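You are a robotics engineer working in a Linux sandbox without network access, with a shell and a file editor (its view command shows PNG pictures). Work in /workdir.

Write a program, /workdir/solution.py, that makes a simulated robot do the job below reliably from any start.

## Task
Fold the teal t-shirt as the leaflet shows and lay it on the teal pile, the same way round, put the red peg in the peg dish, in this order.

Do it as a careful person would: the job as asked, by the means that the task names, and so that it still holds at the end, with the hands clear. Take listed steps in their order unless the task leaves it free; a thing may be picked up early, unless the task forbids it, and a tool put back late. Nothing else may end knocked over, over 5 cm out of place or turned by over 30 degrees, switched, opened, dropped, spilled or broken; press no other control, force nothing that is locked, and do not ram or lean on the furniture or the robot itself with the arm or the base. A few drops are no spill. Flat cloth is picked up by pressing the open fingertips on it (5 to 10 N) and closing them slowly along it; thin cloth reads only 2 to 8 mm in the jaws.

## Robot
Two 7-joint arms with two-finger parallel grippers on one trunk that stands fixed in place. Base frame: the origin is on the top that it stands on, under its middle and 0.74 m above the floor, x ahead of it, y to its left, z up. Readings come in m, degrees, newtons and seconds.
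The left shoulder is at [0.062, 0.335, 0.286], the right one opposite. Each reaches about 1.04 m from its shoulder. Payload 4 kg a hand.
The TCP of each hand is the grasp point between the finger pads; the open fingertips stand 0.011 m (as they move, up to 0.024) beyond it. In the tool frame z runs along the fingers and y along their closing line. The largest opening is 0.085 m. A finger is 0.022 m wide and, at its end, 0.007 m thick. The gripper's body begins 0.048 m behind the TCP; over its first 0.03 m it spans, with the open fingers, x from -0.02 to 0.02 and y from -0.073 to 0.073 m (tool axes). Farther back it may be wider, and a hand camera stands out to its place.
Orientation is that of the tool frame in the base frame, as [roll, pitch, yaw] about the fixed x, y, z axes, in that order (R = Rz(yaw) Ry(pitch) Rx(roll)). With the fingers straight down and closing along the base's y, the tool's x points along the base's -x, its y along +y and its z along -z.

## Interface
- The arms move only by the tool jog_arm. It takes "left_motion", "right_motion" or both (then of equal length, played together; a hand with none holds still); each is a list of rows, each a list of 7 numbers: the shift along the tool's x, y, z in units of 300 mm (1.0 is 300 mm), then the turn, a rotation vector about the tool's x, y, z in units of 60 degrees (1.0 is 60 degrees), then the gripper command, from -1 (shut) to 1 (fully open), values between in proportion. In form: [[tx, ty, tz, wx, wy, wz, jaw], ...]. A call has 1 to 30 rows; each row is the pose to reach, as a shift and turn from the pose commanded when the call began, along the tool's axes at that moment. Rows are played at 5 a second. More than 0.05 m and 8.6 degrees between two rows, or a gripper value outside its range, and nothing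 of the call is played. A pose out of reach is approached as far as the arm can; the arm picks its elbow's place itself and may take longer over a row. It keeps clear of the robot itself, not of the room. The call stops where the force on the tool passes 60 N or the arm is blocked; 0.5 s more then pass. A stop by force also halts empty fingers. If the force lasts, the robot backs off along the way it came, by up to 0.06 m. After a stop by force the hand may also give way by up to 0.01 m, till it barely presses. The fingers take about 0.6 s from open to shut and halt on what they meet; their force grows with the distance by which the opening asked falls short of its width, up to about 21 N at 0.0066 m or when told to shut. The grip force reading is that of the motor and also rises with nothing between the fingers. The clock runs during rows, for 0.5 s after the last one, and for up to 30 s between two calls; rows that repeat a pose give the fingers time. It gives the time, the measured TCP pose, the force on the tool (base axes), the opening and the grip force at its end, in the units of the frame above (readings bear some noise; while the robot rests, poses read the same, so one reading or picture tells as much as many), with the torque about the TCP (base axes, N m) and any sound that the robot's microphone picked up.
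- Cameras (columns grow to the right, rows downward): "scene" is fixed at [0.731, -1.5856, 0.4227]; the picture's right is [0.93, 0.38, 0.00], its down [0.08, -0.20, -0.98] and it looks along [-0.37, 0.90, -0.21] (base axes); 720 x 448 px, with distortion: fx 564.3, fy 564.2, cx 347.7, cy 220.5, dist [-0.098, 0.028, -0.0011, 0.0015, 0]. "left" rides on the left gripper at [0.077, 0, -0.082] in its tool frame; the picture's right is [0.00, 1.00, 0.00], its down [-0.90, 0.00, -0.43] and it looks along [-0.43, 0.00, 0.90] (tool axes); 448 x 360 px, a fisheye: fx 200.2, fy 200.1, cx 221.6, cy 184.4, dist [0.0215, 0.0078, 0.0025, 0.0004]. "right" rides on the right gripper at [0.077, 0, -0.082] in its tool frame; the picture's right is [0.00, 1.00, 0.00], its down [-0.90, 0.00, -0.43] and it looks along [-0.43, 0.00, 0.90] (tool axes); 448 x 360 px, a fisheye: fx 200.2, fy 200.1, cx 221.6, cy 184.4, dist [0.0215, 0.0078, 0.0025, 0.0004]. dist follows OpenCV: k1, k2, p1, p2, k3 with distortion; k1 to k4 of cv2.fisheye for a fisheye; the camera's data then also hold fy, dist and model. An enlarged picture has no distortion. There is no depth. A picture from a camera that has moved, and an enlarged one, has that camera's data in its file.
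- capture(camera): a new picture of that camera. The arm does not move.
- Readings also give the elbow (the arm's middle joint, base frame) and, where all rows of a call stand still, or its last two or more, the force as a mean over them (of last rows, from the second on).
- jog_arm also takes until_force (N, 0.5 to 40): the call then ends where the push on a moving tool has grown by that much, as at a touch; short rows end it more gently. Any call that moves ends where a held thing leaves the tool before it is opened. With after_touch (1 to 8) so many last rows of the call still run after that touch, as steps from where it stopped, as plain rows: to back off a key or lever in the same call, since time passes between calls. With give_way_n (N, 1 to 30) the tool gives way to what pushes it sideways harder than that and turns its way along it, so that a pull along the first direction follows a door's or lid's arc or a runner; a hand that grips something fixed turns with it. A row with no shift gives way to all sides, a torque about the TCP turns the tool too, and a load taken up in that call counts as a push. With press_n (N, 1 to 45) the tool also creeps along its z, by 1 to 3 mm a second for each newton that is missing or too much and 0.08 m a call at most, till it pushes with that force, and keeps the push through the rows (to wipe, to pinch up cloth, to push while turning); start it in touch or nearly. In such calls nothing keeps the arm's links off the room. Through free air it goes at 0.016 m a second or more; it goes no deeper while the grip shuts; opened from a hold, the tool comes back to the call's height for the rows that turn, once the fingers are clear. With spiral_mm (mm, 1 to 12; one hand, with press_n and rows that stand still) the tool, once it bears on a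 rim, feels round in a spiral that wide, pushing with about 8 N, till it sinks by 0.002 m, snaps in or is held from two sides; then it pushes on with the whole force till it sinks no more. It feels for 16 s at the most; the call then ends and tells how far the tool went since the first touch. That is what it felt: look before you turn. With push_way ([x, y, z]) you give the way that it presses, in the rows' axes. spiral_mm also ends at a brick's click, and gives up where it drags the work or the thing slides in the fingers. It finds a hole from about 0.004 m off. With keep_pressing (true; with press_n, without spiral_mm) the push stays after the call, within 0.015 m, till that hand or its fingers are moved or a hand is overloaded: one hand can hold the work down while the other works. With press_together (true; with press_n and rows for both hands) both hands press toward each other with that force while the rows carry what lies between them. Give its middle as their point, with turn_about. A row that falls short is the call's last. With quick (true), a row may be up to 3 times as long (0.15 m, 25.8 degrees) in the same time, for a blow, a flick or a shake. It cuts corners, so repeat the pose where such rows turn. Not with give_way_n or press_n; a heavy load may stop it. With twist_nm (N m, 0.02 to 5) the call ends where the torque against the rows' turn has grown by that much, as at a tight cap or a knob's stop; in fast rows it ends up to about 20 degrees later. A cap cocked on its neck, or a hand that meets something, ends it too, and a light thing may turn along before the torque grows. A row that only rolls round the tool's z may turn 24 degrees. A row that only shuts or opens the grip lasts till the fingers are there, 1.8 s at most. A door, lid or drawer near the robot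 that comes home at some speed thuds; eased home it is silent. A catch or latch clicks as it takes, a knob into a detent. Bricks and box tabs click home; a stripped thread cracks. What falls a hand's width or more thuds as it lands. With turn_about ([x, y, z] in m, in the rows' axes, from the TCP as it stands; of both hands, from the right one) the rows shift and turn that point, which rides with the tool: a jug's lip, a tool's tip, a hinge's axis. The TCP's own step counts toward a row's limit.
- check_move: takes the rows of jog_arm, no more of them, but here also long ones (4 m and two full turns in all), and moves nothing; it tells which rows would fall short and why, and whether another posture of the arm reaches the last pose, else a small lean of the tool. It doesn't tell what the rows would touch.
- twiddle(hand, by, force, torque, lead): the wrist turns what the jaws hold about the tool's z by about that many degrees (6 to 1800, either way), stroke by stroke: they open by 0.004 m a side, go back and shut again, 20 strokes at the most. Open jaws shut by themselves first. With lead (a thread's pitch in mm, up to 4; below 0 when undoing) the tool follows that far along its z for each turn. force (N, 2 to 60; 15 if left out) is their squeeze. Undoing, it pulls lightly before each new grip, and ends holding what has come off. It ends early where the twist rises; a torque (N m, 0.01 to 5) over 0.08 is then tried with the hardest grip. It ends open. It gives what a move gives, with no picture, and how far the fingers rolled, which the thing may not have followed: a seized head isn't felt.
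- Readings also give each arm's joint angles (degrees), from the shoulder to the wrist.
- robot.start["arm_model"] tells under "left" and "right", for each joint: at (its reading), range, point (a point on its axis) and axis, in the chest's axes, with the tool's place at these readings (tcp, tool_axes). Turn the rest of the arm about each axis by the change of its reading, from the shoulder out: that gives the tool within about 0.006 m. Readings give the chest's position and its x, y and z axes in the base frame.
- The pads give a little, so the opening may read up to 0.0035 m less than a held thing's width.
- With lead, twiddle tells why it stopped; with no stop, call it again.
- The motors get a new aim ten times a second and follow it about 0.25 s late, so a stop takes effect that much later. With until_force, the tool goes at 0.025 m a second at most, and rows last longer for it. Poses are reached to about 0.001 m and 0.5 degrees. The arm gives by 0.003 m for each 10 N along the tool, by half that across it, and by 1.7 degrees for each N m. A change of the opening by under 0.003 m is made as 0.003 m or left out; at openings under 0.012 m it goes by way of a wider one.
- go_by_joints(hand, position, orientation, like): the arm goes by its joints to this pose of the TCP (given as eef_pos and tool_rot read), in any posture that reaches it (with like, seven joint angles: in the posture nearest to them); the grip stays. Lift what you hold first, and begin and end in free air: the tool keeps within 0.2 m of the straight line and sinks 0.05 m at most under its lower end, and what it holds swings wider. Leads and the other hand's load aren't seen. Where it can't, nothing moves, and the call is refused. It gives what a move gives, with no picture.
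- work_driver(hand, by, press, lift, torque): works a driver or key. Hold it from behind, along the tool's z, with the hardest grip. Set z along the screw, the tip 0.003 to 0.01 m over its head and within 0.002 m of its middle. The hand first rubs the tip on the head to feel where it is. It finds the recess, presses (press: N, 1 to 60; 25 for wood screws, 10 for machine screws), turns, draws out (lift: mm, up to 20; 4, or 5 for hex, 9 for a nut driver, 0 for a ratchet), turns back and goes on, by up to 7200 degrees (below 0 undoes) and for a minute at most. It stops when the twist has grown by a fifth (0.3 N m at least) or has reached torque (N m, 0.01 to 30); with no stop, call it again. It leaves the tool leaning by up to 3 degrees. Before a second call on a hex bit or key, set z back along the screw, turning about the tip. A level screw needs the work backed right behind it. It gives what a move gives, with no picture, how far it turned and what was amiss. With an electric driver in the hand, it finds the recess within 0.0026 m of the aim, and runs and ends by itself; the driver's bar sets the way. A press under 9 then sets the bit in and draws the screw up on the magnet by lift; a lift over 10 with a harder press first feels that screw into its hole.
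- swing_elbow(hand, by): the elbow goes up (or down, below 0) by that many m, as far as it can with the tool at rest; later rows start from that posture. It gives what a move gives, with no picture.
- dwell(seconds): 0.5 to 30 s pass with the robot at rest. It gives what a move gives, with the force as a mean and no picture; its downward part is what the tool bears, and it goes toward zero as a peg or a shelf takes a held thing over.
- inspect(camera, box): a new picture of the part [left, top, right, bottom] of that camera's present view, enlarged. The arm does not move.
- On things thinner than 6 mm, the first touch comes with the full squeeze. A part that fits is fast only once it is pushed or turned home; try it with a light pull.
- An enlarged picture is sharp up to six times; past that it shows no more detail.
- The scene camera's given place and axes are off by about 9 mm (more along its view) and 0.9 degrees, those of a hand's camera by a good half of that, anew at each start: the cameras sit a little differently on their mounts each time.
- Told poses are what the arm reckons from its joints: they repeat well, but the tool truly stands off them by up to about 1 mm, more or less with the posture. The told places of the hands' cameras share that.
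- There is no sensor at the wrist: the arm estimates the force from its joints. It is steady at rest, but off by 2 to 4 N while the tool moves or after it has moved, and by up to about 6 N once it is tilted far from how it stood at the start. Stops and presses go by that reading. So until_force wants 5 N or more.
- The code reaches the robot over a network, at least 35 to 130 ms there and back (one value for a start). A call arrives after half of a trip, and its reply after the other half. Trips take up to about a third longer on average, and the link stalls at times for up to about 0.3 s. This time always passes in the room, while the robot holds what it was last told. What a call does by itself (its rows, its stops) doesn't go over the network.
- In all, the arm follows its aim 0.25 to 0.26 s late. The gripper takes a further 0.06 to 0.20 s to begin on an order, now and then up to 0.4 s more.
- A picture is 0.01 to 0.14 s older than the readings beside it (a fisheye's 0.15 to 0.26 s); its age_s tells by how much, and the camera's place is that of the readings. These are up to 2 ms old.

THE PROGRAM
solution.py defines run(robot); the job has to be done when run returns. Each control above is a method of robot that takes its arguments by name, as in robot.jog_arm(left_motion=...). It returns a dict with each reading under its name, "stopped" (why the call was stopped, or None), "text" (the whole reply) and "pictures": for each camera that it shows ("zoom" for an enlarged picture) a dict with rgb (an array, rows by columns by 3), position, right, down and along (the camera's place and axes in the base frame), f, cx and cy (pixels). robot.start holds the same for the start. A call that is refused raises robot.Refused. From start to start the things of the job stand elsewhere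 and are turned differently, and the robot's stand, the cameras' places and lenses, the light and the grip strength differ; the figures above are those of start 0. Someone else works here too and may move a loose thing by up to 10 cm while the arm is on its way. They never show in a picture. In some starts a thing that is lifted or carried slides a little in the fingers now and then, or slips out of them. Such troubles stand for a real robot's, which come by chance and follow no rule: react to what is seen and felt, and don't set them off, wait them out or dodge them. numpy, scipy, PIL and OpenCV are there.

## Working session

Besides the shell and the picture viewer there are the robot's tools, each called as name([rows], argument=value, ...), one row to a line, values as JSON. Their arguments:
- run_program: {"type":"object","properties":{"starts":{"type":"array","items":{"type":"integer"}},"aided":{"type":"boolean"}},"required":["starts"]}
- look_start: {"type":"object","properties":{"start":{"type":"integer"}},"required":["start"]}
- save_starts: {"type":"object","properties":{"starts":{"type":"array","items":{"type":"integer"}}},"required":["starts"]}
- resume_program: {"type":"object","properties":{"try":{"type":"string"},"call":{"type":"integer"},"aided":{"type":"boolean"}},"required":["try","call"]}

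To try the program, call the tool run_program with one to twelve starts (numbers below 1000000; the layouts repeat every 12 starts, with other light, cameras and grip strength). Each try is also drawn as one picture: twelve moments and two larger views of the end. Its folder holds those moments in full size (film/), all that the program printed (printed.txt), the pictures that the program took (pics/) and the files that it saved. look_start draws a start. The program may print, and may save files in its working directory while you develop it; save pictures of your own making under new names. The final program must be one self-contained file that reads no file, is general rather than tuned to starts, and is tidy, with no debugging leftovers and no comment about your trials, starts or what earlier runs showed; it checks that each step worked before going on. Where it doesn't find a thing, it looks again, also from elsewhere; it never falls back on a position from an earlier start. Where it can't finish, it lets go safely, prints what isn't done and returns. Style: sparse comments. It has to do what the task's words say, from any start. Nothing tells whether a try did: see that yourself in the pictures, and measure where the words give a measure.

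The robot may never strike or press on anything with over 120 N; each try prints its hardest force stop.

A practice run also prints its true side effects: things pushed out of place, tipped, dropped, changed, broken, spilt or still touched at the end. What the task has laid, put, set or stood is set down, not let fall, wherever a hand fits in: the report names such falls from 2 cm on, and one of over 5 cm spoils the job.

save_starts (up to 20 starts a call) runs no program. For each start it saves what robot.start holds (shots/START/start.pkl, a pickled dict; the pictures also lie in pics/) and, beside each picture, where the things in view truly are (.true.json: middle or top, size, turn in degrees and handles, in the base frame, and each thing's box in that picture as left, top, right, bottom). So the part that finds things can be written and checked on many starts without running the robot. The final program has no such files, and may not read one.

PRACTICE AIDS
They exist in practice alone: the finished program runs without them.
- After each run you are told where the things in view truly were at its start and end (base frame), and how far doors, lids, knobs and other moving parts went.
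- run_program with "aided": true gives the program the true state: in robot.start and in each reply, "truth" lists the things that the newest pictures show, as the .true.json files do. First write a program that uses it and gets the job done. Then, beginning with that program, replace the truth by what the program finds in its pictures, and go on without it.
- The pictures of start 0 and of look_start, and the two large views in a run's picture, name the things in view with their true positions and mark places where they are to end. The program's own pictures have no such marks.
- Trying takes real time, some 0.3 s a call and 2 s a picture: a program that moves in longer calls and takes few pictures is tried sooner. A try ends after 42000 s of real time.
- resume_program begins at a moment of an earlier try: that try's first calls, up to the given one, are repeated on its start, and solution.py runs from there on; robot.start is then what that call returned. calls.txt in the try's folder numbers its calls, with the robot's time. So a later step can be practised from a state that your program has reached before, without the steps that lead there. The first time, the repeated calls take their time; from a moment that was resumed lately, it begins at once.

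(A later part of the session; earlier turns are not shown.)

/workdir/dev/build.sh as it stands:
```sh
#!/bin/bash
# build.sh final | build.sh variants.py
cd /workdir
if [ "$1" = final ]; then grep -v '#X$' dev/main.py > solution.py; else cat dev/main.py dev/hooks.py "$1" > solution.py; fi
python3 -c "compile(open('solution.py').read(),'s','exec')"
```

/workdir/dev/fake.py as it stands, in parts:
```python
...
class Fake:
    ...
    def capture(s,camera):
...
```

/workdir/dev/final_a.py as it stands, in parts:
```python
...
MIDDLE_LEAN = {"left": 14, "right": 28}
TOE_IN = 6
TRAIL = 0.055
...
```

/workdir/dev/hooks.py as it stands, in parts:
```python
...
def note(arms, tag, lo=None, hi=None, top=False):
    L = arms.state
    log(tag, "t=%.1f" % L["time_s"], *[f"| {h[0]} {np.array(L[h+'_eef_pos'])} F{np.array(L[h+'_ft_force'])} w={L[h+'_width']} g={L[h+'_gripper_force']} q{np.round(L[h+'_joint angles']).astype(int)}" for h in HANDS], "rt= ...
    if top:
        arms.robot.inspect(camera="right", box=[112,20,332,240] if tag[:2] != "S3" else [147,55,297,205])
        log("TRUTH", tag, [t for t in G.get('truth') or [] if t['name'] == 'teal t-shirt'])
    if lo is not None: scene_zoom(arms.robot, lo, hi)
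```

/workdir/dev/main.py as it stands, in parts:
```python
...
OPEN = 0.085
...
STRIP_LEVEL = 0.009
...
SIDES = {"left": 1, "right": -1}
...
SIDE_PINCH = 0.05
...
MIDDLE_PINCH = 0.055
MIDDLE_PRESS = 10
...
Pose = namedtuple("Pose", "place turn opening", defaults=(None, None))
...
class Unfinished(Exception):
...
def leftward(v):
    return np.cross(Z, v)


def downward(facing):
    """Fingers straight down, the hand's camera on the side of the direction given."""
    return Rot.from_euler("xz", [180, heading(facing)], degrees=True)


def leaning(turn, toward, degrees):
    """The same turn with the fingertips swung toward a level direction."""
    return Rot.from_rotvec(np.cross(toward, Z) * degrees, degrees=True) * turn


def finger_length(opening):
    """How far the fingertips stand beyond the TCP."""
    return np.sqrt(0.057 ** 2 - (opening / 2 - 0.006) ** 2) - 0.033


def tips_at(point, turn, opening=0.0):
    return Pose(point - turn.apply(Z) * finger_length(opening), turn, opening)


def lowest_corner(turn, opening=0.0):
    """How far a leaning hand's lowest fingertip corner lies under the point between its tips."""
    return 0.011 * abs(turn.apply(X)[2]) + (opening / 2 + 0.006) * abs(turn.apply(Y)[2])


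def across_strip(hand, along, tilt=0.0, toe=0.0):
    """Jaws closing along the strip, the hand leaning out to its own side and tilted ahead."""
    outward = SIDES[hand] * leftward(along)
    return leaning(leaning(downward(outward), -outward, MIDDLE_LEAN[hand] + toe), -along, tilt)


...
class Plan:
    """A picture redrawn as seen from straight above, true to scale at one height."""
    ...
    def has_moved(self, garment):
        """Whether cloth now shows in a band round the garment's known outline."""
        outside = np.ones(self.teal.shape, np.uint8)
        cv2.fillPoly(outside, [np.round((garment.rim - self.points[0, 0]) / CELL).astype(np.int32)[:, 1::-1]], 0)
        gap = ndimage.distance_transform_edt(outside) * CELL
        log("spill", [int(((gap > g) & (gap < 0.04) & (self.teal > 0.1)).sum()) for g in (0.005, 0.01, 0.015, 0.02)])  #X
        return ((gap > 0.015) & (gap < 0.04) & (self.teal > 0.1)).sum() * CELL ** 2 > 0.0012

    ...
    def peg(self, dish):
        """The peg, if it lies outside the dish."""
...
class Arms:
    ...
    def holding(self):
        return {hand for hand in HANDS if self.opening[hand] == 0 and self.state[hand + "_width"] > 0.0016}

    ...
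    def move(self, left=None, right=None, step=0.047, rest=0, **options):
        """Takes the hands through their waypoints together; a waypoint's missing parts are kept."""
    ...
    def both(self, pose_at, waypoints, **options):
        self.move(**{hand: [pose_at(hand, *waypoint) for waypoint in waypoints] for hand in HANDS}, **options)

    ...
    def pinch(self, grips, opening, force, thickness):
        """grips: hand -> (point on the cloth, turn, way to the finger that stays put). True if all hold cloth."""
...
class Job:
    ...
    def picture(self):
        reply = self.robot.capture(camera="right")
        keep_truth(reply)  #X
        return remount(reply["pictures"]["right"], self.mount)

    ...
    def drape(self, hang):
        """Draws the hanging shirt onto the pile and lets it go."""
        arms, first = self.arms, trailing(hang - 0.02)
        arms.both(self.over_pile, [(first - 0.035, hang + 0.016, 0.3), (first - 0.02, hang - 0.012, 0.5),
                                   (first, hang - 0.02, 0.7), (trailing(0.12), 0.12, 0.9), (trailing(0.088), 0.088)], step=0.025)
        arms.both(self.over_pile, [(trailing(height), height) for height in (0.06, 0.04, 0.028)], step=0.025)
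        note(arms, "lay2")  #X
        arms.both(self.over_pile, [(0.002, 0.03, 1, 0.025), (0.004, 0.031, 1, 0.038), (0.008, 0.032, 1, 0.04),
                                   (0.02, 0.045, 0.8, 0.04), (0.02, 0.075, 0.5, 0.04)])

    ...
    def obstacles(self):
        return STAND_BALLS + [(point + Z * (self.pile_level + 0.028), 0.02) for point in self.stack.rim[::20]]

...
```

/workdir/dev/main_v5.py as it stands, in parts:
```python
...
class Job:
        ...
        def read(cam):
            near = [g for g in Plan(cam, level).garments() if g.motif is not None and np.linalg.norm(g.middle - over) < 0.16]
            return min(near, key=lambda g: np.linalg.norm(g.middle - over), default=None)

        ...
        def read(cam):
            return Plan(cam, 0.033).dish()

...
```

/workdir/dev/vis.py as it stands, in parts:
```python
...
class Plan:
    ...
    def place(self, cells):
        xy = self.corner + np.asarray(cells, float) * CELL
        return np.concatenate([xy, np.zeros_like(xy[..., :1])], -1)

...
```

```bash
cd /workdir/dev; cmp ../solution.py final_b.py && echo "solution is final_b"; sed -n 1,345p ../solution.py
```

```text
solution is final_b
"""Fold the t-shirt, lay it on the pile, then put the peg in its dish.

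The shirt stays print up: each of the leaflet's three creases is pinched with both
hands, lifted, and laid down again so that the part beyond it trails underneath.
"""
from collections import namedtuple
from contextlib import suppress
from itertools import product

import cv2
import numpy as np
from scipy import ndimage
from scipy.optimize import least_squares
from scipy.spatial.transform import Rotation as Rot

X, Y, Z = np.eye(3)
HANDS = ("left", "right")
OPEN = 0.085
CAMERA_IN_TOOL = np.array([0.077, 0, -0.082])
RIGHT_SHOULDER = np.array([0.062, -0.335, 0.286])
WRIST_BEHIND_TCP = 0.31
WRIST_REACH = (0.26, 0.715)
ELBOW_OUT = dict(position=[0.5, -0.25, 0.2], orientation=[180, 0, 0], like=[-31, 46, -74, 94, 46, 76, -51])
LEFT_PARK = np.array([0.36, 0.48, 0.28])
OUTLOOKS = [[((0.42, 0.14), 0.42), ((0.4, -0.08), 0.34), ((0.39, -0.29), 0.45)],
            [((0.4, -0.4), 0.45), ((0.3, -0.18), 0.45), ((0.44, 0.02), 0.42), ((0.32, 0.2), 0.42)]]

# Balls (centre, radius) round the hand, in tool axes, and round the robot's own mast and pedestals.
HAND_BALLS = [((0, s * 0.024, 0), 0.013) for s in (1, -1)] + [((0, s * 0.038, -0.06), 0.024) for s in (1, -1)] + [
    ((0, 0, -0.11), 0.04), ((0, 0, -0.17), 0.047), ((0.075, 0, -0.095), 0.025), ((0.06, 0, -0.2), 0.04)]
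STAND_BALLS = [((0, 0, 0.025), 0.052), ((0, 0, 0.07), 0.042), ((-0.02, 0, 0.16), 0.022), ((-0.04, 0, 0.23), 0.022)] + [
    ((x, y, 0.1), 0.015) for x in (0, 0.022, 0.044, 0.066) for y in (-0.015, 0.015)] + [
    ((0.062, y, z), 0.058) for y in (-0.335, 0.335) for z in (0.04, 0.11, 0.18, 0.25)]

CELL = 0.001
TABLE = ((-0.05, -0.62), (0.66, 0.37))
CLOTH = 0.003
STRIP_LEVEL = 0.009
PEG_LEVEL = 0.012
RIM_LEVEL = 0.033

# Sides are numbered +1 (the robot's left) and -1; creases are measured from the shirt's centre line.
SIDES = {"left": 1, "right": -1}
CREASES = {1: 0.08, -1: 0.082}
SIDE_TILTS = {1: {"left": 25, "right": 25}, -1: {"left": 0, "right": 40}}
SIDE_PINCH = 0.05
SIDE_PRESS = 9
SECOND_PULL = 0.012
MIDDLE_PINCH = 0.055
MIDDLE_PRESS = 10
MIDDLE_SPREAD = 0.044
MIDDLE_LEAN = {"left": 14, "right": 28}
TOE_IN = 4
TRAIL = 0.055
PAT_HEIGHT = 0.01
PAT_INSET = 0.042

Pose = namedtuple("Pose", "place turn opening", defaults=(None, None))
Shape = namedtuple("Shape", "neck along length width")
Peg = namedtuple("Peg", "middle along length")


class Unfinished(Exception):
    pass


def unit(v):
    return v / np.linalg.norm(v)


def heading(v):
    return np.degrees(np.arctan2(v[1], v[0]))


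def leftward(v):
    return np.cross(Z, v)


def downward(facing):
    """Fingers straight down, the hand's camera on the side of the direction given."""
    return Rot.from_euler("xz", [180, heading(facing)], degrees=True)


def leaning(turn, toward, degrees):
    """The same turn with the fingertips swung toward a level direction."""
    return Rot.from_rotvec(np.cross(toward, Z) * degrees, degrees=True) * turn


def finger_length(opening):
    """How far the fingertips stand beyond the TCP."""
    return np.sqrt(0.057 ** 2 - (opening / 2 - 0.006) ** 2) - 0.033


def tips_at(point, turn, opening=0.0):
    return Pose(point - turn.apply(Z) * finger_length(opening), turn, opening)


def lowest_corner(turn, opening=0.0):
    """How far a leaning hand's lowest fingertip corner lies under the point between its tips."""
    return 0.011 * abs(turn.apply(X)[2]) + (opening / 2 + 0.006) * abs(turn.apply(Y)[2])


def across_strip(hand, along, tilt=0.0, toe=0.0):
    """Jaws closing along the strip, the hand leaning out to its own side and tilted ahead."""
    outward = SIDES[hand] * leftward(along)
    return leaning(leaning(downward(outward), -outward, MIDDLE_LEAN[hand] + toe), -along, tilt)


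def at_middle(hand, point, along, tilt=0.0, opening=0.0, toe=0.0):
    return tips_at(point + SIDES[hand] * leftward(along) * MIDDLE_SPREAD, across_strip(hand, along, tilt, toe), opening)


def trailing(height):
    """How far ahead of their last place the hands are at a height, so that the cloth trails and does not buckle."""
    return 0.028 - height - TRAIL * min(1, (height - 0.028) / 0.06)


def wrist_distance(pose):
    return np.linalg.norm(pose.place - pose.turn.apply(Z) * WRIST_BEHIND_TCP - RIGHT_SHOULDER)


def clearance(pose, balls):
    own = pose.place + pose.turn.apply([c for c, _ in HAND_BALLS])
    gaps = np.linalg.norm(own[:, None] - np.array([c for c, _ in balls]), axis=-1)
    return (gaps - np.add.outer([r for _, r in HAND_BALLS], [r for _, r in balls])).min()


def project(cam, points):
    rel = np.asarray(points, float) - cam["position"]
    x, y, z = rel @ cam["right"], rel @ cam["down"], rel @ cam["along"]
    r = np.maximum(np.hypot(x, y), 1e-9)
    angle = np.arctan2(r, z)
    scale = angle * np.polyval([*cam["dist"][::-1], 1], angle * angle) / r
    return np.stack([cam["cx"] + cam["f"] * x * scale, cam["cy"] + cam["fy"] * y * scale], -1)


def remount(cam, error):
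    """The camera's data with a shift and a turn of its mount, both in its own axes."""
    axes = np.array([cam["right"], cam["down"], cam["along"]], float)
    right, down, along = Rot.from_rotvec(error[3:]).as_matrix().T @ axes
    return {**cam, "position": cam["position"] + error[:3] @ axes, "right": right, "down": down, "along": along}


def ridden(cam, now, then):
    """The camera's data as they would be with its hand at another pose."""
    spin = then.turn * now.turn.inv()
    return {**cam, "position": then.place + spin.apply(cam["position"] - now.place),
            **{axis: spin.apply(cam[axis]) for axis in ("right", "down", "along")}}


def calibrate(sights):
    """Mount error and true places of marks from sights (camera, mark's name, its apparent place)."""
    names = sorted({name for _, name, _ in sights})
    first = np.array([np.mean([seen for _, n, seen in sights if n == name], 0) for name in names])

    def places(x):
        return dict(zip(names, first + x[6:].reshape(-1, 3)))

    def misfit(x):
        marks = places(x)
        pixels = [project(remount(cam, x[:6]), marks[name]) - project(cam, seen) for cam, name, seen in sights]
        level = [(marks[name][2] - CLOTH) / 0.0005 for name in names if name != "pile"]
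        return np.r_[np.ravel(pixels) / 0.3, x[:6] / [0.004, 0.004, 0.008, 0.008, 0.008, 0.008], level]

    fit = least_squares(misfit, np.zeros(6 + first.size), loss="soft_l1", f_scale=2.0, x_scale=0.005, max_nfev=40)
    return fit.x[:6], places(fit.x)


class Garment:
    """A garment's outline and the middle of its print, as points on the table's plane."""

    def __init__(self, rim, middle, area, motif):
        self.rim, self.middle, self.area, self.motif = rim, middle, area, motif

    def local(self, origin, along):
        rel = self.rim - origin
        return rel @ along, rel @ leftward(along)

    def side(self, origin, along, sign, span):
        """Slope and offset of the left (+1) or right (-1) edge over a span along the garment."""
        a, b = self.local(origin, along)
        keep = (a > span[0]) & (a < span[1]) & (sign * b > 0)
        return np.polyfit(a[keep], b[keep], 1)

    def ends(self, origin, along):
        a, b = self.local(origin, along)
        central = abs(b) < 0.03
        return np.median(a[central & (a < a.mean())]), np.median(a[central & (a > a.mean())])

    def shape(self, along, span):
        """The shape squared to the side edges over a share of the length, from a rough direction."""
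        origin = self.middle
        for _ in range(3):
            near, far = self.ends(origin, along)
            part = near + np.array(span) * (far - near)
            left, right = (self.side(origin, along, sign, part) for sign in (1, -1))
            slope, offset = (left + right) / 2
            origin = origin + leftward(along) * offset
            along = unit(along + leftward(along) * slope)
        near, far = self.ends(origin, along)
        return Shape(origin + along * near, along, far - near, np.polyval(left - right, part.mean()))

    def shape_by_print(self, along):
        """The same, but with its centre line through the print, however the sides are folded."""
        shape = self.shape(along, (0.5, 0.93))
        near, far = self.ends(self.motif, shape.along)
        return shape._replace(neck=self.motif + shape.along * near, length=far - near)

    def reach(self, shape, sign):
        return (sign * self.local(shape.neck, shape.along)[1]).max()


class Plan:
    """A picture redrawn as seen from straight above, true to scale at one height."""

    def __init__(self, cam, height, area=TABLE):
        x, y = np.meshgrid(*(np.arange(a, b, CELL) for a, b in zip(area[0][:2], area[1][:2])), indexing="ij")
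        self.points = np.stack([x, y, np.zeros_like(x)], -1)
        pixels = project(cam, self.points + height * Z).astype(np.float32)
        rgb = cv2.remap(np.ascontiguousarray(cam["rgb"]), pixels[..., 0], pixels[..., 1], cv2.INTER_LINEAR)
        r, g, b = np.moveaxis(cv2.GaussianBlur(rgb.astype(np.float32), (0, 0), 1.0), -1, 0)
        self.teal = (np.minimum(g, b) - r) / (g + r + 20)
        self.red = (r - g) / (r + g + 20) > 0.19
        self.crimson = r + b - 2 * g

    def blobs(self, mask, least):
        labels, count = ndimage.label(ndimage.binary_opening(mask, iterations=2))
        areas = np.bincount(labels.ravel()) * CELL ** 2
        return [labels == i for i in range(1, count + 1) if areas[i] > least]

    def rim(self, mask):
        lines = cv2.findContours(mask.astype(np.uint8), cv2.RETR_EXTERNAL, cv2.CHAIN_APPROX_NONE)[0]
        columns, rows = max(lines, key=len)[:, 0].T
        return self.points[rows, columns]

    def garments(self):
        """The teal garments that show their print."""
        found = []
        for mask in self.blobs(self.teal > 0.045, 0.02):
            whole = ndimage.binary_fill_holes(mask)
            depth = ndimage.distance_transform_edt(whole & ~mask) * CELL
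            if depth.max() > 0.008:
                cores = ndimage.label(depth > depth.max() / 2)[0]
                motif = self.points[cores == cores.flat[depth.argmax()]].mean(0)
                found.append(Garment(self.rim(whole), self.points[whole].mean(0), whole.sum() * CELL ** 2, motif))
        return found

    def garment_near(self, point):
        near = [g for g in self.garments() if np.linalg.norm((g.middle - point)[:2]) < 0.16]
        return min(near, key=lambda g: np.linalg.norm(g.middle - point), default=None)

    def has_moved(self, garment):
        """Whether cloth now shows in a band round the garment's known outline."""
        outside = np.ones(self.teal.shape, np.uint8)
        cv2.fillPoly(outside, [np.round((garment.rim - self.points[0, 0]) / CELL).astype(np.int32)[:, 1::-1]], 0)
        gap = ndimage.distance_transform_edt(outside) * CELL
        return ((gap > 0.015) & (gap < 0.04) & (self.teal > 0.1)).sum() * CELL ** 2 > 0.0012

    def red_rims(self):
        """Outlines of the red things that lie wholly inside the plan."""
        blobs = self.blobs(ndimage.binary_closing(self.red, iterations=2), 0.0005)
        return [self.rim(mask) for mask in blobs if mask[4:-4, 4:-4].sum() == mask.sum()]

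    def peg(self, dish):
        """The peg, if it lies outside the dish."""
        for rim in self.red_rims():
            middle, size, _ = cv2.minAreaRect(rim[:, :2].astype(np.float32))
            if 0.06 < max(size) < 0.1 and min(size) < 0.04 and np.linalg.norm(middle - dish[:2]) > 0.068:
                along = np.linalg.svd(rim - rim.mean(0), full_matrices=False)[2][0]
                ends = (rim - rim.mean(0)) @ along
                return Peg(rim.mean(0) + along * (ends.min() + ends.max()) / 2, along, np.ptp(ends))
        return None

    def dish(self):
        for rim in self.red_rims():
            hull = cv2.convexHull(rim[:, :2].astype(np.float32))
            middle, radius = cv2.minEnclosingCircle(hull)
            if 0.05 < radius < 0.075 and cv2.contourArea(hull) > 0.75 * np.pi * radius ** 2:
                return np.array([*middle, 0.0])
        return None

    def has_peg_in(self, dish):
        ridge = ndimage.white_tophat(self.crimson, size=round(0.025 / CELL)) > 25
        return (ridge & (np.linalg.norm(self.points - dish, axis=-1) < 0.042)).sum() * CELL ** 2 > 0.0004

    def red_reach(self, origin, along):
        """How far red goes on from a point, in a narrow lane."""
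        rel = self.points[ndimage.binary_opening(self.red)] - origin
        return (rel @ along)[abs(rel @ leftward(along)) < 0.018].max(initial=0)


class Arms:
    def __init__(self, robot):
        self.robot, self.state = robot, robot.start
        self.opening = {hand: OPEN for hand in HANDS}

    def pose(self, hand):
        turn = Rot.from_euler("xyz", self.state[hand + "_tool_rot"], degrees=True)
        return Pose(np.array(self.state[hand + "_eef_pos"], float), turn, self.opening[hand])

    def holding(self):
        return {hand for hand in HANDS if self.opening[hand] == 0 and self.state[hand + "_width"] > 0.0016}

    def rows(self, hand, path):
        now = self.pose(hand)
        back = now.turn.inv()
        return [[*back.apply(p.place - now.place) / 0.3, *(back * p.turn).as_rotvec(degrees=True) / 60,
                 np.clip(2 * p.opening / OPEN - 1, -1, 1)] for p in path]

    def play(self, paths, **options):
        """Plays one pose a row for each hand, and goes on if a hand loses its hold. True if it ended at a touch."""
        while any(paths.values()):
            held, done = self.holding(), 30
            self.state = self.robot.jog_arm(**{hand + "_motion": np.array(self.rows(hand, path[:done])).tolist()
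                                               for hand, path in paths.items()}, **options)
            stopped = self.state["stopped"]
            if stopped:
                done = int(np.argmin(sum(np.linalg.norm([p.place - self.pose(hand).place for p in path[:done]], axis=1)
                                         for hand, path in paths.items())))
            self.opening.update({hand: path[:max(done, 1)][-1].opening for hand, path in paths.items()})
            if stopped and "until_force" in options:
                return True
            if stopped and not held - self.holding():
                raise Unfinished(stopped)
            paths = {hand: path[done:] for hand, path in paths.items()}
        return False

    def move(self, left=None, right=None, step=0.047, rest=0, **options):
        """Takes the hands through their waypoints together; a waypoint's missing parts are kept."""
        ways = {hand: way if isinstance(way, list) else [way] for hand, way in zip(HANDS, (left, right)) if way}
        paths = {hand: [self.pose(hand)] for hand in ways}
        for goals in zip(*ways.values()):
            legs = {}
            for hand, goal in zip(ways, goals):
                start = paths[hand][-1]
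                goal = Pose(*(old if new is None else new for old, new in zip(start, goal)))
                legs[hand] = start, goal.place - start.place, (start.turn.inv() * goal.turn).as_rotvec(), goal.opening - start.opening
            rows = int(max(max(np.linalg.norm(shift) / step, np.linalg.norm(turn) / 0.14) for _, shift, turn, _ in legs.values())) + 1
            for hand, (start, shift, turn, widen) in legs.items():
                paths[hand] += [Pose(start.place + shift * t, start.turn * Rot.from_rotvec(turn * t), start.opening + widen * t)
                                for t in np.arange(1, rows + 1) / rows]
        return self.play({hand: path[1:] + path[-1:] * rest for hand, path in paths.items()}, **options)

    def both(self, pose_at, waypoints, **options):
        self.move(**{hand: [pose_at(hand, *waypoint) for waypoint in waypoints] for hand in HANDS}, **options)
```

```bash
cd /workdir/dev; sed -n 345,700p ../solution.py
```

```text
        self.move(**{hand: [pose_at(hand, *waypoint) for waypoint in waypoints] for hand in HANDS}, **options)

    def gather(self, grips, opening, force, thickness):
        """Presses the open fingertips on the cloth and shuts them slowly, one finger staying put."""
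        self.move(**{hand: [tips_at(point + Z * (thickness + gap + lowest_corner(turn)), turn, opening) for gap in (0.04, 0.008, -0.002)]
                     for hand, (point, turn, _) in grips.items()})
        rows = round(opening / 0.005)
        paths = {hand: [] for hand in grips}
        for (hand, (point, turn, way)), share in product(grips.items(), np.minimum(np.arange(1, rows + 3) / rows, 1)):
            left = opening * (1 - share)
            pose = tips_at(point + way * opening / 2 * share, turn, left)
            pose.place[2] = self.pose(hand).place[2] - 0.85 * (finger_length(left) - finger_length(opening)) * turn.apply(Z)[2]
            paths[hand].append(pose)
        self.play(paths, press_n=force)

    def pinch(self, grips, opening, force, thickness):
        """grips: hand -> (point on the cloth, turn, way to the finger that stays put). True if all hold cloth."""
        for extra in (0, 3):
            self.gather(grips, opening, force + extra, thickness)
            grips = {hand: grip for hand, grip in grips.items() if hand not in self.holding()}
            if not grips:
                return True
        self.let_go()
        return False

    def let_go(self):
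        """Sets down whatever is held, opens the hands and lifts them clear."""
        high = [hand for hand in self.holding() if self.pose(hand).place[2] > 0.045]
        if high:
            self.move(**{hand: Pose(self.pose(hand).place * (X + Y) + 0.028 * Z) for hand in high}, step=0.02, until_force=8)
        self.move(**{hand: Pose(None, None, max(self.opening[hand], 0.04)) for hand in HANDS}, rest=2)
        self.move(**{hand: Pose(np.maximum(self.pose(hand).place, [-1, -1, 0.2])) for hand in HANDS})


class Job:
    def __init__(self, robot):
        self.robot, self.arms = robot, Arms(robot)
        self.mount = np.zeros(6)
        self.pile = self.pile_level = self.stack = None

    def picture(self):
        reply = self.robot.capture(camera="right")
        return remount(reply["pictures"]["right"], self.mount)

    def look(self, over, height, facing=X):
        """A picture by the right hand's camera from straight above a point."""
        turn = leaning(downward(facing), facing, 10)
        place = np.array([over[0], over[1], height]) - turn.apply(CAMERA_IN_TOOL)
        self.arms.move(right=Pose(place, turn), rest=2)
        return self.picture()

    def search(self, over, height, read):
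        """Looks from above a point, and from round about it, till read(picture) finds the thing."""
        for shift in (0 * Z, 0.05 * Z - 0.08 * Y, 0.05 * X + 0.04 * Y, 0.06 * Z + 0.08 * X - 0.16 * Y):
            found = read(self.look(over + shift, height + shift[2]))
            if found is not None:
                return found
        return None

    def find(self, what, over, height, read):
        found = self.search(over, height, read)
        if found is None:
            raise Unfinished(f"could not find {what}")
        return found

    def find_garment(self, what, shape, level):
        middle = shape.neck + shape.along * shape.length / 2
        return self.find(what, middle + 0.02 * X, 0.42, lambda cam: Plan(cam, level).garment_near(middle))

    def survey(self):
        """Finds shirt and pile and, from several views of them, how the right camera sits on its mount."""
        self.arms.move(left=[Pose(np.array([0.42, 0.25, 0.3]), downward(-Y)), Pose(LEFT_PARK, downward(X))],
                       right=[Pose(np.array([0.45, -0.33, 0.33])), Pose(np.array([0.43, -0.28, 0.36]))])
        views = [self.look((0.36, -0.28), 0.45, -X)]
        self.arms.state = self.robot.go_by_joints(hand="right", **ELBOW_OUT)
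        for outlooks in OUTLOOKS:
            views += [self.look(over, height) for over, height in outlooks]
            sights, shapes = self.sights(views)
            if len(shapes) == 2:
                self.mount, marks = calibrate(sights)
                self.pile, self.pile_level = shapes["pile"], marks["pile"][2]
                return shapes["shirt"]
        raise Unfinished("could not find a spread shirt and a pile, both print up")

    @staticmethod
    def sights(views):
        """The marks that the views show, and rough shapes of the shirt and the pile."""
        sights, shapes = [], {}
        for cam in views:
            for garment in Plan(cam, CLOTH).garments():
                name = "shirt" if garment.area > 0.09 else "pile"
                marks = {name: garment.motif}
                if np.linalg.norm((garment.middle - cam["position"])[:2]) < 0.12:
                    if name == "shirt":
                        shapes[name] = shape = garment.shape(unit(garment.middle - garment.motif), (0.5, 0.93))
                        marks.update(neck=shape.neck, hem=shape.neck + shape.along * shape.length)
                    else:
                        shapes[name] = garment.shape(unit(garment.motif - garment.middle), (0.25, 0.8))
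                sights += [(cam, mark, place + CLOTH * Z) for mark, place in marks.items()]
        return sights, shapes

    def fold_shirt(self):
        """Looks at the shirt before each fold and makes the one that is due."""
        shape, level = self.survey(), CLOTH
        length = shape.length
        for _ in range(8):
            shirt = self.find_garment("the shirt", shape, level)
            shape = shirt.shape_by_print(shape.along)
            reaches = {sign: shirt.reach(shape, sign) for sign in CREASES}
            if abs(shape.length - length) > 0.06:
                raise Unfinished("the shirt no longer lies stretched out")
            unfolded = [sign for sign in CREASES if reaches[sign] > CREASES[sign] + 0.028]
            if unfolded:
                laid = self.fold_side(shirt, level, shape, unfolded[0], reaches, len(unfolded) == 1)
                if laid:
                    shape, level = laid, STRIP_LEVEL
            elif self.fold_onto_pile(shirt, shirt.shape(shape.along, (0.25, 0.75))):
                return
        raise Unfinished("the folds did not take")

    def fold_side(self, shirt, level, start, sign, reaches, last):
        """Lifts a side's crease and lays it down with side and sleeve underneath. Returns the shirt's new place."""
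        arms, crease, tilts = self.arms, CREASES[sign], SIDE_TILTS[sign]
        if last:
            goal = start._replace(neck=start.neck + sign * leftward(start.along) * SECOND_PULL)
            folded = -sign * np.polyval(shirt.side(start.neck, start.along, -sign, (0.05, 0.4)), 0.2)
            swing = folded + crease - SIDE_PINCH / 2
        else:
            pile = self.pile
            pile_side = min((pile.neck + pile.along * a - leftward(pile.along) * pile.width / 2)[1] for a in (0, pile.length))
            goal = start._replace(neck=np.array([0.152, min(-0.095, pile_side - 0.085) - crease, 0]), along=X)
            swing = reaches[sign] - crease + 0.01
        hang = max(reaches[sign] - crease - SIDE_PINCH / 2, 0.1)
        stations = {"left": 0.055, "right": start.length - 0.05}
        outward, outward_then = sign * leftward(start.along), sign * leftward(goal.along)
        points = {hand: start.neck + start.along * a + outward * crease for hand, a in stations.items()}
        laid = {hand: goal.neck + goal.along * (a - 0.002 * SIDES[hand]) + outward_then * (crease - SIDE_PINCH / 2)
                for hand, a in stations.items()}

        def rising(hand, share):
            arc = share * np.pi / 2
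            ridge = points[hand] - outward * SIDE_PINCH / 2
            point = ridge + (laid[hand] - outward_then * swing - ridge) * ((1 - np.cos(arc) + share) / 2 if last else share)
            turn = leaning(downward(start.along + (goal.along - start.along) * share), -outward_then, tilts[hand] * share / 2)
            return tips_at(point + Z * (0.004 + (hang + 0.012) * (np.sin(arc) + share) / 2), turn)

        def laying(hand, out, height, tilt=1.0, opening=0.0):
            turn = leaning(downward(goal.along), -outward_then, tilts[hand] * tilt)
            return tips_at(laid[hand] + outward_then * out + Z * height, turn, opening)

        arms.move(left=[Pose(np.array([0.3, 0.05, 0.2]), downward(X), SIDE_PINCH), Pose(points["left"] + [0.04, 0.05, 0.14])],
                  right=[Pose(points["right"] + [-0.03, 0, 0.2], downward(X), SIDE_PINCH), Pose(points["right"] + 0.14 * Z)], rest=1)
        grips = {hand: (point, downward(start.along), -outward) for hand, point in points.items()}
        ready = not Plan(self.picture(), level).has_moved(shirt) and arms.pinch(grips, SIDE_PINCH, SIDE_PRESS, CLOTH)
        if ready:
            arms.both(rising, [(0.1,), (0.25,), (0.4,), (0.55,), (0.7,), (0.85,), (1,)], step=0.04)
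            arms.both(laying, [(0.02 - swing, hang - 0.003, 0.7), (0.045 - swing, hang - 0.022, 0.9), (-0.56 * swing, 0.068),
                               (-0.42 * swing, 0.048), (-0.28 * swing, 0.032), (-0.14 * swing, 0.021), (0, 0.016)], step=0.03)
            arms.both(laying, [(0.002, 0.018, 1, 0.012), (0.004, 0.019, 1, 0.022), (0.008, 0.02, 1, 0.024), (0.025, 0.022, 0.8, 0.024),
                               (0.045, 0.024, 0.6, 0.024), (0.055, 0.05, 0.4, 0.024), (0.04, 0.11, 0.1, 0.024)])
        arms.move(left=[Pose(np.array([0.28, 0.0, 0.2]), downward(X), OPEN), Pose(np.array([0.33, 0.15, 0.25]))],
                  right=[Pose(laid["right"] + [-0.03, 0, 0.2], downward(X), OPEN), Pose(laid["right"] + [-0.1, 0, 0.26])])
        return goal if ready else None

    def fold_onto_pile(self, shirt, strip):
        """Lifts the strip by its middle and drapes both halves on the pile, the collar's on top."""
        arms = self.arms
        arms.move(left=Pose(LEFT_PARK))
        pile = self.find_garment("the pile", self.pile, self.pile_level)
        self.pile = pile.shape(self.pile.along, (0.25, 0.8))
        middle, left = strip.neck + strip.along * (strip.length / 2 - 0.004), leftward(strip.along)
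        apart = {hand: Pose(middle + sign * left * 0.13 + 0.15 * Z, across_strip(hand, strip.along), MIDDLE_PINCH) for hand, sign in SIDES.items()}
        arms.move(right=Pose(middle - 0.13 * Y + 0.28 * Z, downward(X - Y)))
        arms.move(left=[Pose(np.array([0.38, 0.2, 0.24]), downward(X + Y)), apart["left"]],
                  right=[Pose(middle - 0.13 * Y + 0.22 * Z), apart["right"]], rest=1)
        grips = {hand: (middle + sign * left * MIDDLE_SPREAD, apart[hand].turn, -strip.along) for hand, sign in SIDES.items()}
        ready = not Plan(self.picture(), STRIP_LEVEL).has_moved(shirt) and arms.pinch(grips, MIDDLE_PINCH, MIDDLE_PRESS, 0.008)
        if ready:
            hang = strip.length / 2 - MIDDLE_PINCH / 2 + 0.004
            middle = middle - strip.along * MIDDLE_PINCH / 2
            arms.both(lambda hand, height: at_middle(hand, middle + Z * height, strip.along, toe=TOE_IN * min(1, height / 0.15)),
                      [(0.02,), (0.06,), (0.15,), (hang + self.pile_level + 0.024,)], step=0.035)
            if not arms.holding():
                raise Unfinished("the shirt slipped out of both hands")
            self.carry(hang, (pile.motif - self.pile.neck) @ self.pile.along)
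            self.drape(hang)
            self.pat_corners()
            middle = self.fold_edge()
        arms.move(left=[Pose(middle + [0, 0.15, 0.2], downward(X + Y), OPEN), Pose(LEFT_PARK, downward(X))],
                  right=[Pose(middle + [-0.08, -0.11, 0.2], downward(X - Y), OPEN), Pose(middle + [-0.1, -0.08, 0.27], downward(X))])
        return ready

    def fold_edge(self):
        """Where the hands are to let the shirt's middle crease go."""
        pile = self.pile
        return pile.neck + pile.along * (pile.length + 0.004 - MIDDLE_PINCH / 2) + Z * (self.pile_level + 0.008)

    def over_pile(self, hand, ahead, height, share=1.0, opening=0.0):
        """A hand's pose relative to the fold's place, tilted by a share of what the right arm can reach."""
        edge, along = self.fold_edge(), self.pile.along
        farthest = edge + 0.03 * Z + 0.015 * along
        tilt = next((t for t in range(30, 0, -2) if wrist_distance(at_middle("right", farthest, along, t)) < WRIST_REACH[1]), 0)
        return at_middle(hand, edge + along * ahead + Z * height, along, tilt * share, opening, TOE_IN * min(1, height / 0.1))

    def carry(self, hang, neck_to_print):
        """Brings the hanging shirt to the pile's collar end, and follows the pile if it has been moved."""
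        for back in (0, 0, 0.05, 0.05):
            self.arms.both(self.over_pile, [(trailing(hang - 0.02) - 0.035 - back, hang + 0.016, 0.3)], step=0.035)
            pile = self.pile
            motif = pile.neck + pile.along * neck_to_print
            for seen in Plan(self.picture(), self.pile_level, (motif - 0.2, motif + 0.2)).garments():
                shift = np.linalg.norm(seen.motif - motif)
                if shift < 0.012:
                    return
                if shift < 0.13:
                    slope = np.mean([seen.side(seen.motif, pile.along, sign, (-0.05, 0.04))[0] for sign in (1, -1)])
                    along = unit(pile.along + leftward(pile.along) * slope)
                    self.pile = pile._replace(neck=seen.motif - along * neck_to_print, along=along)
        raise Unfinished("lost sight of the pile")

    def drape(self, hang):
        """Draws the hanging shirt onto the pile and lets it go."""
        arms, first = self.arms, trailing(hang - 0.02)
        arms.both(self.over_pile, [(first - 0.035, hang + 0.016, 0.3), (first - 0.02, hang - 0.012, 0.5),
                                   (first, hang - 0.02, 0.7), (trailing(0.12), 0.12, 0.9), (trailing(0.088), 0.088)], step=0.025)
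        arms.both(self.over_pile, [(trailing(height), height) for height in (0.06, 0.04, 0.028)], step=0.025)
        arms.both(self.over_pile, [(0.002, 0.03, 1, 0.025), (0.004, 0.031, 1, 0.038), (0.008, 0.032, 1, 0.04),
                                   (0.02, 0.045, 0.8, 0.04), (0.02, 0.075, 0.5, 0.04)])

    def pat_corners(self):
        arms, pile = self.arms, self.pile

        def patting(hand, station, height):
            turn = across_strip(hand, pile.along)
            point = pile.neck + pile.along * station + SIDES[hand] * leftward(pile.along) * (pile.width / 2 - 0.023)
            return tips_at(point + Z * (self.pile_level + 0.008 + height + lowest_corner(turn)), turn, 0.04)

        for station in (pile.length - PAT_INSET, PAT_INSET):
            arms.both(patting, [(station, height) for height in (0.07, 0.04, PAT_HEIGHT)], step=0.03, rest=2)
            arms.both(patting, [(station, 0.085)], step=0.03)

    def overhang(self):
        """How far the shirt now stands out over the pile's outline."""
        pile = self.pile
        self.stack = self.find_garment("the shirt on the pile", pile, self.pile_level + 0.024)
        a, b = self.stack.local(pile.neck, pile.along)
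        neck = self.stack.ends(pile.neck, pile.along)[0]
        return max(abs(b).max() - pile.width / 2, a.max() - pile.length, -neck)

    def obstacles(self):
        return STAND_BALLS + [(point + Z * (self.pile_level + 0.028), 0.02) for point in self.stack.rim[::20]]

    def peg_grip(self, peg, dish):
        """The grip across the peg that keeps the hand best clear of its surroundings."""
        balls = self.obstacles() + [(dish + [0.055 * np.cos(a), 0.055 * np.sin(a), 0.028], 0.01) for a in np.arange(0, 2 * np.pi, 0.3)]
        options = []
        for facing, shift, pitch, roll in product((peg.along, -peg.along), (0, -0.012, 0.012), (0, -6, 6, -14, 14, -22, 22), (0, -10, 10)):
            turn = leaning(leaning(downward(facing), facing, pitch), leftward(facing), roll)
            pose = tips_at(peg.middle + facing * shift + Z * (0.002 + lowest_corner(turn, 0.03)), turn, 0.02)._replace(opening=0.044)
            if facing[0] > -0.45 and WRIST_REACH[0] < wrist_distance(pose) < WRIST_REACH[1]:
                awkward = 0.0002 * abs(pitch) + 0.0005 * abs(roll) + 0.2 * abs(shift) - 0.001 * facing[0]
                options.append((min(clearance(pose, balls), 0.02) - awkward, pose))
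        score, pose = max(options, key=lambda option: option[0], default=(-1, None))
        if score < -0.015:
            raise Unfinished("the hand does not fit where the peg lies")
        return pose

    def pick_peg(self, peg, dish):
        """Returns the grip, or None if the peg has moved or is not in the hand."""
        arms, grip = self.arms, self.peg_grip(peg, dish)
        hover = grip.place - grip.turn.apply(Z) * 0.09
        arms.move(right=[Pose(hover * (X + Y) + 0.2 * Z, grip.turn), Pose(hover, None, 0.06)], rest=2)
        seen = Plan(self.picture(), PEG_LEVEL, (peg.middle - 0.1, peg.middle + 0.1)).peg(dish)
        if seen and np.linalg.norm(seen.middle - peg.middle) < 0.012 and abs(seen.along @ peg.along) > 0.97:
            arms.move(right=Pose((hover + grip.place) / 2, None, grip.opening))
            if not arms.move(right=grip, step=0.01, until_force=12):
                arms.move(right=grip._replace(opening=0.0), rest=1)
        arms.move(right=[Pose(hover), Pose(hover + 0.06 * Z)], step=0.03)
        return grip if arms.holding() else None

    def place_peg(self, grip, peg, dish):
        arms = self.arms
        beside = np.array([max(dish[0], 0.19), dish[1] - 0.16, 0])
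        dish = self.find("the dish", beside, 0.32, lambda cam: Plan(cam, RIM_LEVEL).dish())
        if not arms.holding():
            return
        ahead = peg.along * np.sign(peg.along @ grip.turn.apply(X))
        in_hand = Plan(ridden(self.picture(), arms.pose("right"), grip), 0.003, (peg.middle - 0.075, peg.middle + 0.075))
        slide = np.clip(in_hand.red_reach(peg.middle, ahead) - peg.length / 2, -0.025, 0.025)
        options = []
        for yaw in range(-90, 91, 15):
            spin = Rot.from_euler("z", yaw - heading(ahead), degrees=True)
            pose = Pose(dish + spin.apply(grip.place - peg.middle - ahead * slide) + 0.005 * Z, spin * grip.turn)
            options.append((min(clearance(pose, self.obstacles()), 0.03) - 0.00005 * abs(yaw), pose))
        rest = max(options, key=lambda option: option[0])[1]
        arms.move(right=[Pose(rest.place + 0.15 * Z, rest.turn), Pose(rest.place + 0.045 * Z)], step=0.035)
        touched = arms.move(right=Pose(rest.place - 0.008 * Z), step=0.005, until_force=6)
        if touched and arms.holding() and arms.pose("right").place[2] > rest.place[2] + 0.015:
            arms.move(right=Pose(rest.place + 0.15 * Z), step=0.03)
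            return
        arms.move(right=Pose(None, None, 0.04), rest=1)
        arms.move(right=Pose(rest.place + 0.15 * Z), step=0.03)

    def stow_peg(self):
        arms, around = self.arms, np.array([0.24, 0.07, 0])
        for _ in range(6):
            dish = self.find("the dish", around, 0.38, lambda cam: Plan(cam, RIM_LEVEL).dish())
            peg = self.search(around, 0.38, lambda cam: Plan(cam, PEG_LEVEL).peg(dish))
            if peg:
                grip = self.pick_peg(peg, dish)
                for _ in range(3):
                    if arms.holding():
                        self.place_peg(grip, peg, dish)
                if arms.holding():
                    raise Unfinished("the peg does not go down into the dish")
                arms.move(right=Pose(None, None, OPEN))
            cam = self.look((max(dish[0], 0.15), min(dish[1], 0.18)), 0.3)
            dish = Plan(cam, RIM_LEVEL).dish()
            if dish is not None and Plan(cam, 0.02, (dish - 0.07, dish + 0.07)).has_peg_in(dish):
                return
            if not peg:
                raise Unfinished("could not find the peg")
        raise Unfinished("could not get the peg into the dish")


def run(robot):
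    job = Job(robot)
    undone = "folding the t-shirt onto the pile and putting the peg in the dish"
    try:
        job.fold_shirt()
        overhang = job.overhang()
        if overhang > 0.025:
            print(f"Not done neatly: the t-shirt stands out {overhang * 1000:.0f} mm over the pile.")
        undone = "putting the peg in the dish"
        job.stow_peg()
    except (Unfinished, robot.Refused) as trouble:
        print(f"Not done: {undone} ({trouble}).")
        with suppress(Unfinished, robot.Refused):
            job.arms.let_go()
```

```bash
cd /workdir/dev; python3 - <<'E'
s=open('main.py').read()
def rep(a,b):
    global s
    assert s.count(a)==1,(s.count(a),a); s=s.replace(a,b)
rep('CREASES = {1: 0.08, -1: 0.082}','CREASES = {1: 0.082, -1: 0.084}')
rep('MIDDLE_SPREAD = 0.044','MIDDLE_SPREAD = 0.042')
rep('MIDDLE_PINCH = 0.055','MIDDLE_PINCH = 0.058')
rep('TOE_IN = 4','TOE_IN = 6')
rep('''        return np.polyfit(a[keep], b[keep], 1)
''','''        if keep.sum() < 10:
            raise Unfinished("a garment's side edge is not to be seen")
        return np.polyfit(a[keep], b[keep], 1)
''')
rep('''            if not arms.holding():
                raise Unfinished("the shirt slipped out of both hands")
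''','''            self.check_hold()
''')
rep('''        note(arms, "lay2")  #X
''','''        note(arms, "lay2")  #X
        self.check_hold()
''')
rep('''    def fold_edge(self):''','''    def check_hold(self):
        if not self.arms.holding():
            raise Unfinished("the shirt slipped out of both hands")

    def fold_edge(self):''')
rep('''        reply = self.robot.capture(camera="right")
''','''        reply = self.robot.capture(camera="right")
''')
# line lengths
rep('''                legs[hand] = start, goal.place - start.place, (start.turn.inv() * goal.turn).as_rotvec(), goal.opening - start.opening
            rows = int(max(max(np.linalg.norm(shift) / step, np.linalg.norm(turn) / 0.14) for _, shift, turn, _ in legs.values())) + 1
''','''                turn = (start.turn.inv() * goal.turn).as_rotvec()
                legs[hand] = start, goal.place - start.place, turn, goal.opening - start.opening
            rows = 1 + int(max(max(np.linalg.norm(shift) / step, np.linalg.norm(turn) / 0.14)
                               for _, shift, turn, _ in legs.values()))
''')
rep('''        self.move(**{hand: [tips_at(point + Z * (thickness + gap + lowest_corner(turn)), turn, opening) for gap in (0.04, 0.008, -0.002)]
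                     for hand, (point, turn, _) in grips.items()})
''','''        heights = thickness + np.array([0.04, 0.008, -0.002])
        self.move(**{hand: [tips_at(point + Z * (height + lowest_corner(turn)), turn, opening) for height in heights]
                     for hand, (point, turn, _) in grips.items()})
''')
rep('''            left = opening * (1 - share)
            pose = tips_at(point + way * opening / 2 * share, turn, left)
            pose.place[2] = self.pose(hand).place[2] - 0.85 * (finger_length(left) - finger_length(opening)) * turn.apply(Z)[2]
''','''            gap = opening * (1 - share)
            pose = tips_at(point + way * opening / 2 * share, turn, gap)
            pose.place[2] = self.pose(hand).place[2] - 0.85 * (finger_length(gap) - finger_length(opening)) * turn.apply(Z)[2]
''')
rep('''            point = ridge + (laid[hand] - outward_then * swing - ridge) * ((1 - np.cos(arc) + share) / 2 if last else share)
''','''            point = ridge + (laid[hand] - outward_then * swing - ridge) * ((1 - np.cos(arc) + share) / 2 if last else share)
''')
rep('''        arms.move(left=[Pose(np.array([0.3, 0.05, 0.2]), downward(X), SIDE_PINCH), Pose(points["left"] + [0.04, 0.05, 0.14])],
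                  right=[Pose(points["right"] + [-0.03, 0, 0.2], downward(X), SIDE_PINCH), Pose(points["right"] + 0.14 * Z)], rest=1)
''','''        arms.move(left=[Pose(np.array([0.3, 0.05, 0.2]), downward(X), SIDE_PINCH), Pose(points["left"] + [0.04, 0.05, 0.14])],
                  right=[Pose(points["right"] + [-0.03, 0, 0.2], downward(X), SIDE_PINCH), Pose(points["right"] + 0.14 * Z)],
                  rest=1)
''')
rep('''            arms.both(laying, [(0.002, 0.018, 1, 0.012), (0.004, 0.019, 1, 0.022), (0.008, 0.02, 1, 0.024), (0.025, 0.022, 0.8, 0.024),
                               (0.045, 0.024, 0.6, 0.024), (0.055, 0.05, 0.4, 0.024), (0.04, 0.11, 0.1, 0.024)])
''','''            arms.both(laying, [(0.002, 0.018, 1, 0.012), (0.004, 0.019, 1, 0.022), (0.008, 0.02, 1, 0.024),
                               (0.025, 0.022, 0.8, 0.024), (0.045, 0.024, 0.6, 0.024), (0.055, 0.05, 0.4, 0.024),
                               (0.04, 0.11, 0.1, 0.024)])
''')
rep('''        apart = {hand: Pose(middle + sign * left * 0.13 + 0.15 * Z, across_strip(hand, strip.along), MIDDLE_PINCH) for hand, sign in SIDES.items()}
''','''        apart = {hand: Pose(middle + sign * left * 0.13 + 0.15 * Z, across_strip(hand, strip.along), MIDDLE_PINCH)
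                 for hand, sign in SIDES.items()}
''')
rep('''        ready = not Plan(self.picture(), STRIP_LEVEL).has_moved(shirt) and arms.pinch(grips, MIDDLE_PINCH, MIDDLE_PRESS, 0.008)
''','''        ready = not Plan(self.picture(), STRIP_LEVEL).has_moved(shirt) and arms.pinch(grips, MIDDLE_PINCH, MIDDLE_PRESS, 0.008)
''')
rep('''                  right=[Pose(middle + [-0.08, -0.11, 0.2], downward(X - Y), OPEN), Pose(middle + [-0.1, -0.08, 0.27], downward(X))])
''','''                  right=[Pose(middle + [-0.08, -0.11, 0.2], downward(X - Y), OPEN),
                         Pose(middle + [-0.1, -0.08, 0.27], downward(X))])
''')
rep('''        balls = self.obstacles() + [(dish + [0.055 * np.cos(a), 0.055 * np.sin(a), 0.028], 0.01) for a in np.arange(0, 2 * np.pi, 0.3)]
        options = []
        for facing, shift, pitch, roll in product((peg.along, -peg.along), (0, -0.012, 0.012), (0, -6, 6, -14, 14, -22, 22), (0, -10, 10)):
            turn = leaning(leaning(downward(facing), facing, pitch), leftward(facing), roll)
            pose = tips_at(peg.middle + facing * shift + Z * (0.002 + lowest_corner(turn, 0.03)), turn, 0.02)._replace(opening=0.044)
''','''        rim = [(dish + [0.055 * np.cos(a), 0.055 * np.sin(a), 0.028], 0.01) for a in np.arange(0, 2 * np.pi, 0.3)]
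        balls, options = self.obstacles() + rim, []
        for facing, shift, pitch, roll in product((peg.along, -peg.along), (0, -0.012, 0.012),
                                                  (0, -6, 6, -14, 14, -22, 22), (0, -10, 10)):
            turn = leaning(leaning(downward(facing), facing, pitch), leftward(facing), roll)
            point = peg.middle + facing * shift + Z * (0.002 + lowest_corner(turn, 0.03))
            pose = tips_at(point, turn, 0.02)._replace(opening=0.044)
''')
rep('''CELL = 0.001
''','''# A plan's cell and extent, and the heights at which the things' outlines lie.
CELL = 0.001
''')
open('main.py','w').write(s)
E
./build.sh final; awk 'length>130 {print FNR": "length}' ../solution.py; python3 fake.py 0 7,movepile 4,miss 2,slip 5,movepeg 1,movedish 3,droppeg 6,slide 8,moveshirt | grep -E 'sim|Not|Error' | cut -c1-200; grep -nE "log\(|note\(|short\(|truth|variant|#X|open\(" ../solution.py; cp ../solution.py final_c.py
```

```text
0 sim 123 calls 53 cpu 2.1 on pile True peg-dish [-0.001  0.   ] held {} unused set()
7,movepile sim 128 calls 54 cpu 2.1 on pile True peg-dish [ 0. -0.] held {} unused set()
4,miss sim 131 calls 55 cpu 1.9 on pile True peg-dish [-0.001  0.   ] held {} unused set()
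2,slip sim 143 calls 62 cpu 2.1 on pile True peg-dish [-0.  0.] held {} unused set()
5,movepeg sim 134 calls 59 cpu 2.0 on pile True peg-dish [-0.001 -0.001] held {} unused set()
1,movedish sim 124 calls 53 cpu 1.9 on pile True peg-dish [-0.001 -0.   ] held {} unused set()
3,droppeg sim 137 calls 63 cpu 2.1 on pile True peg-dish [-0.001  0.   ] held {} unused set()
6,slide sim 125 calls 53 cpu 1.8 on pile True peg-dish [0.001 0.   ] held {} unused set()
8,moveshirt sim 135 calls 56 cpu 2.1 on pile True peg-dish [ 0. -0.] held {} unused set()
```

```bash
cd /workdir; cmp solution.py dev/final_c.py && echo same; wc solution.py; ls runs | tail -5
```

```text
same
  699  4370 36761 solution.py
016_start43
016_start44
016_start45
016_start46
016_start47
```

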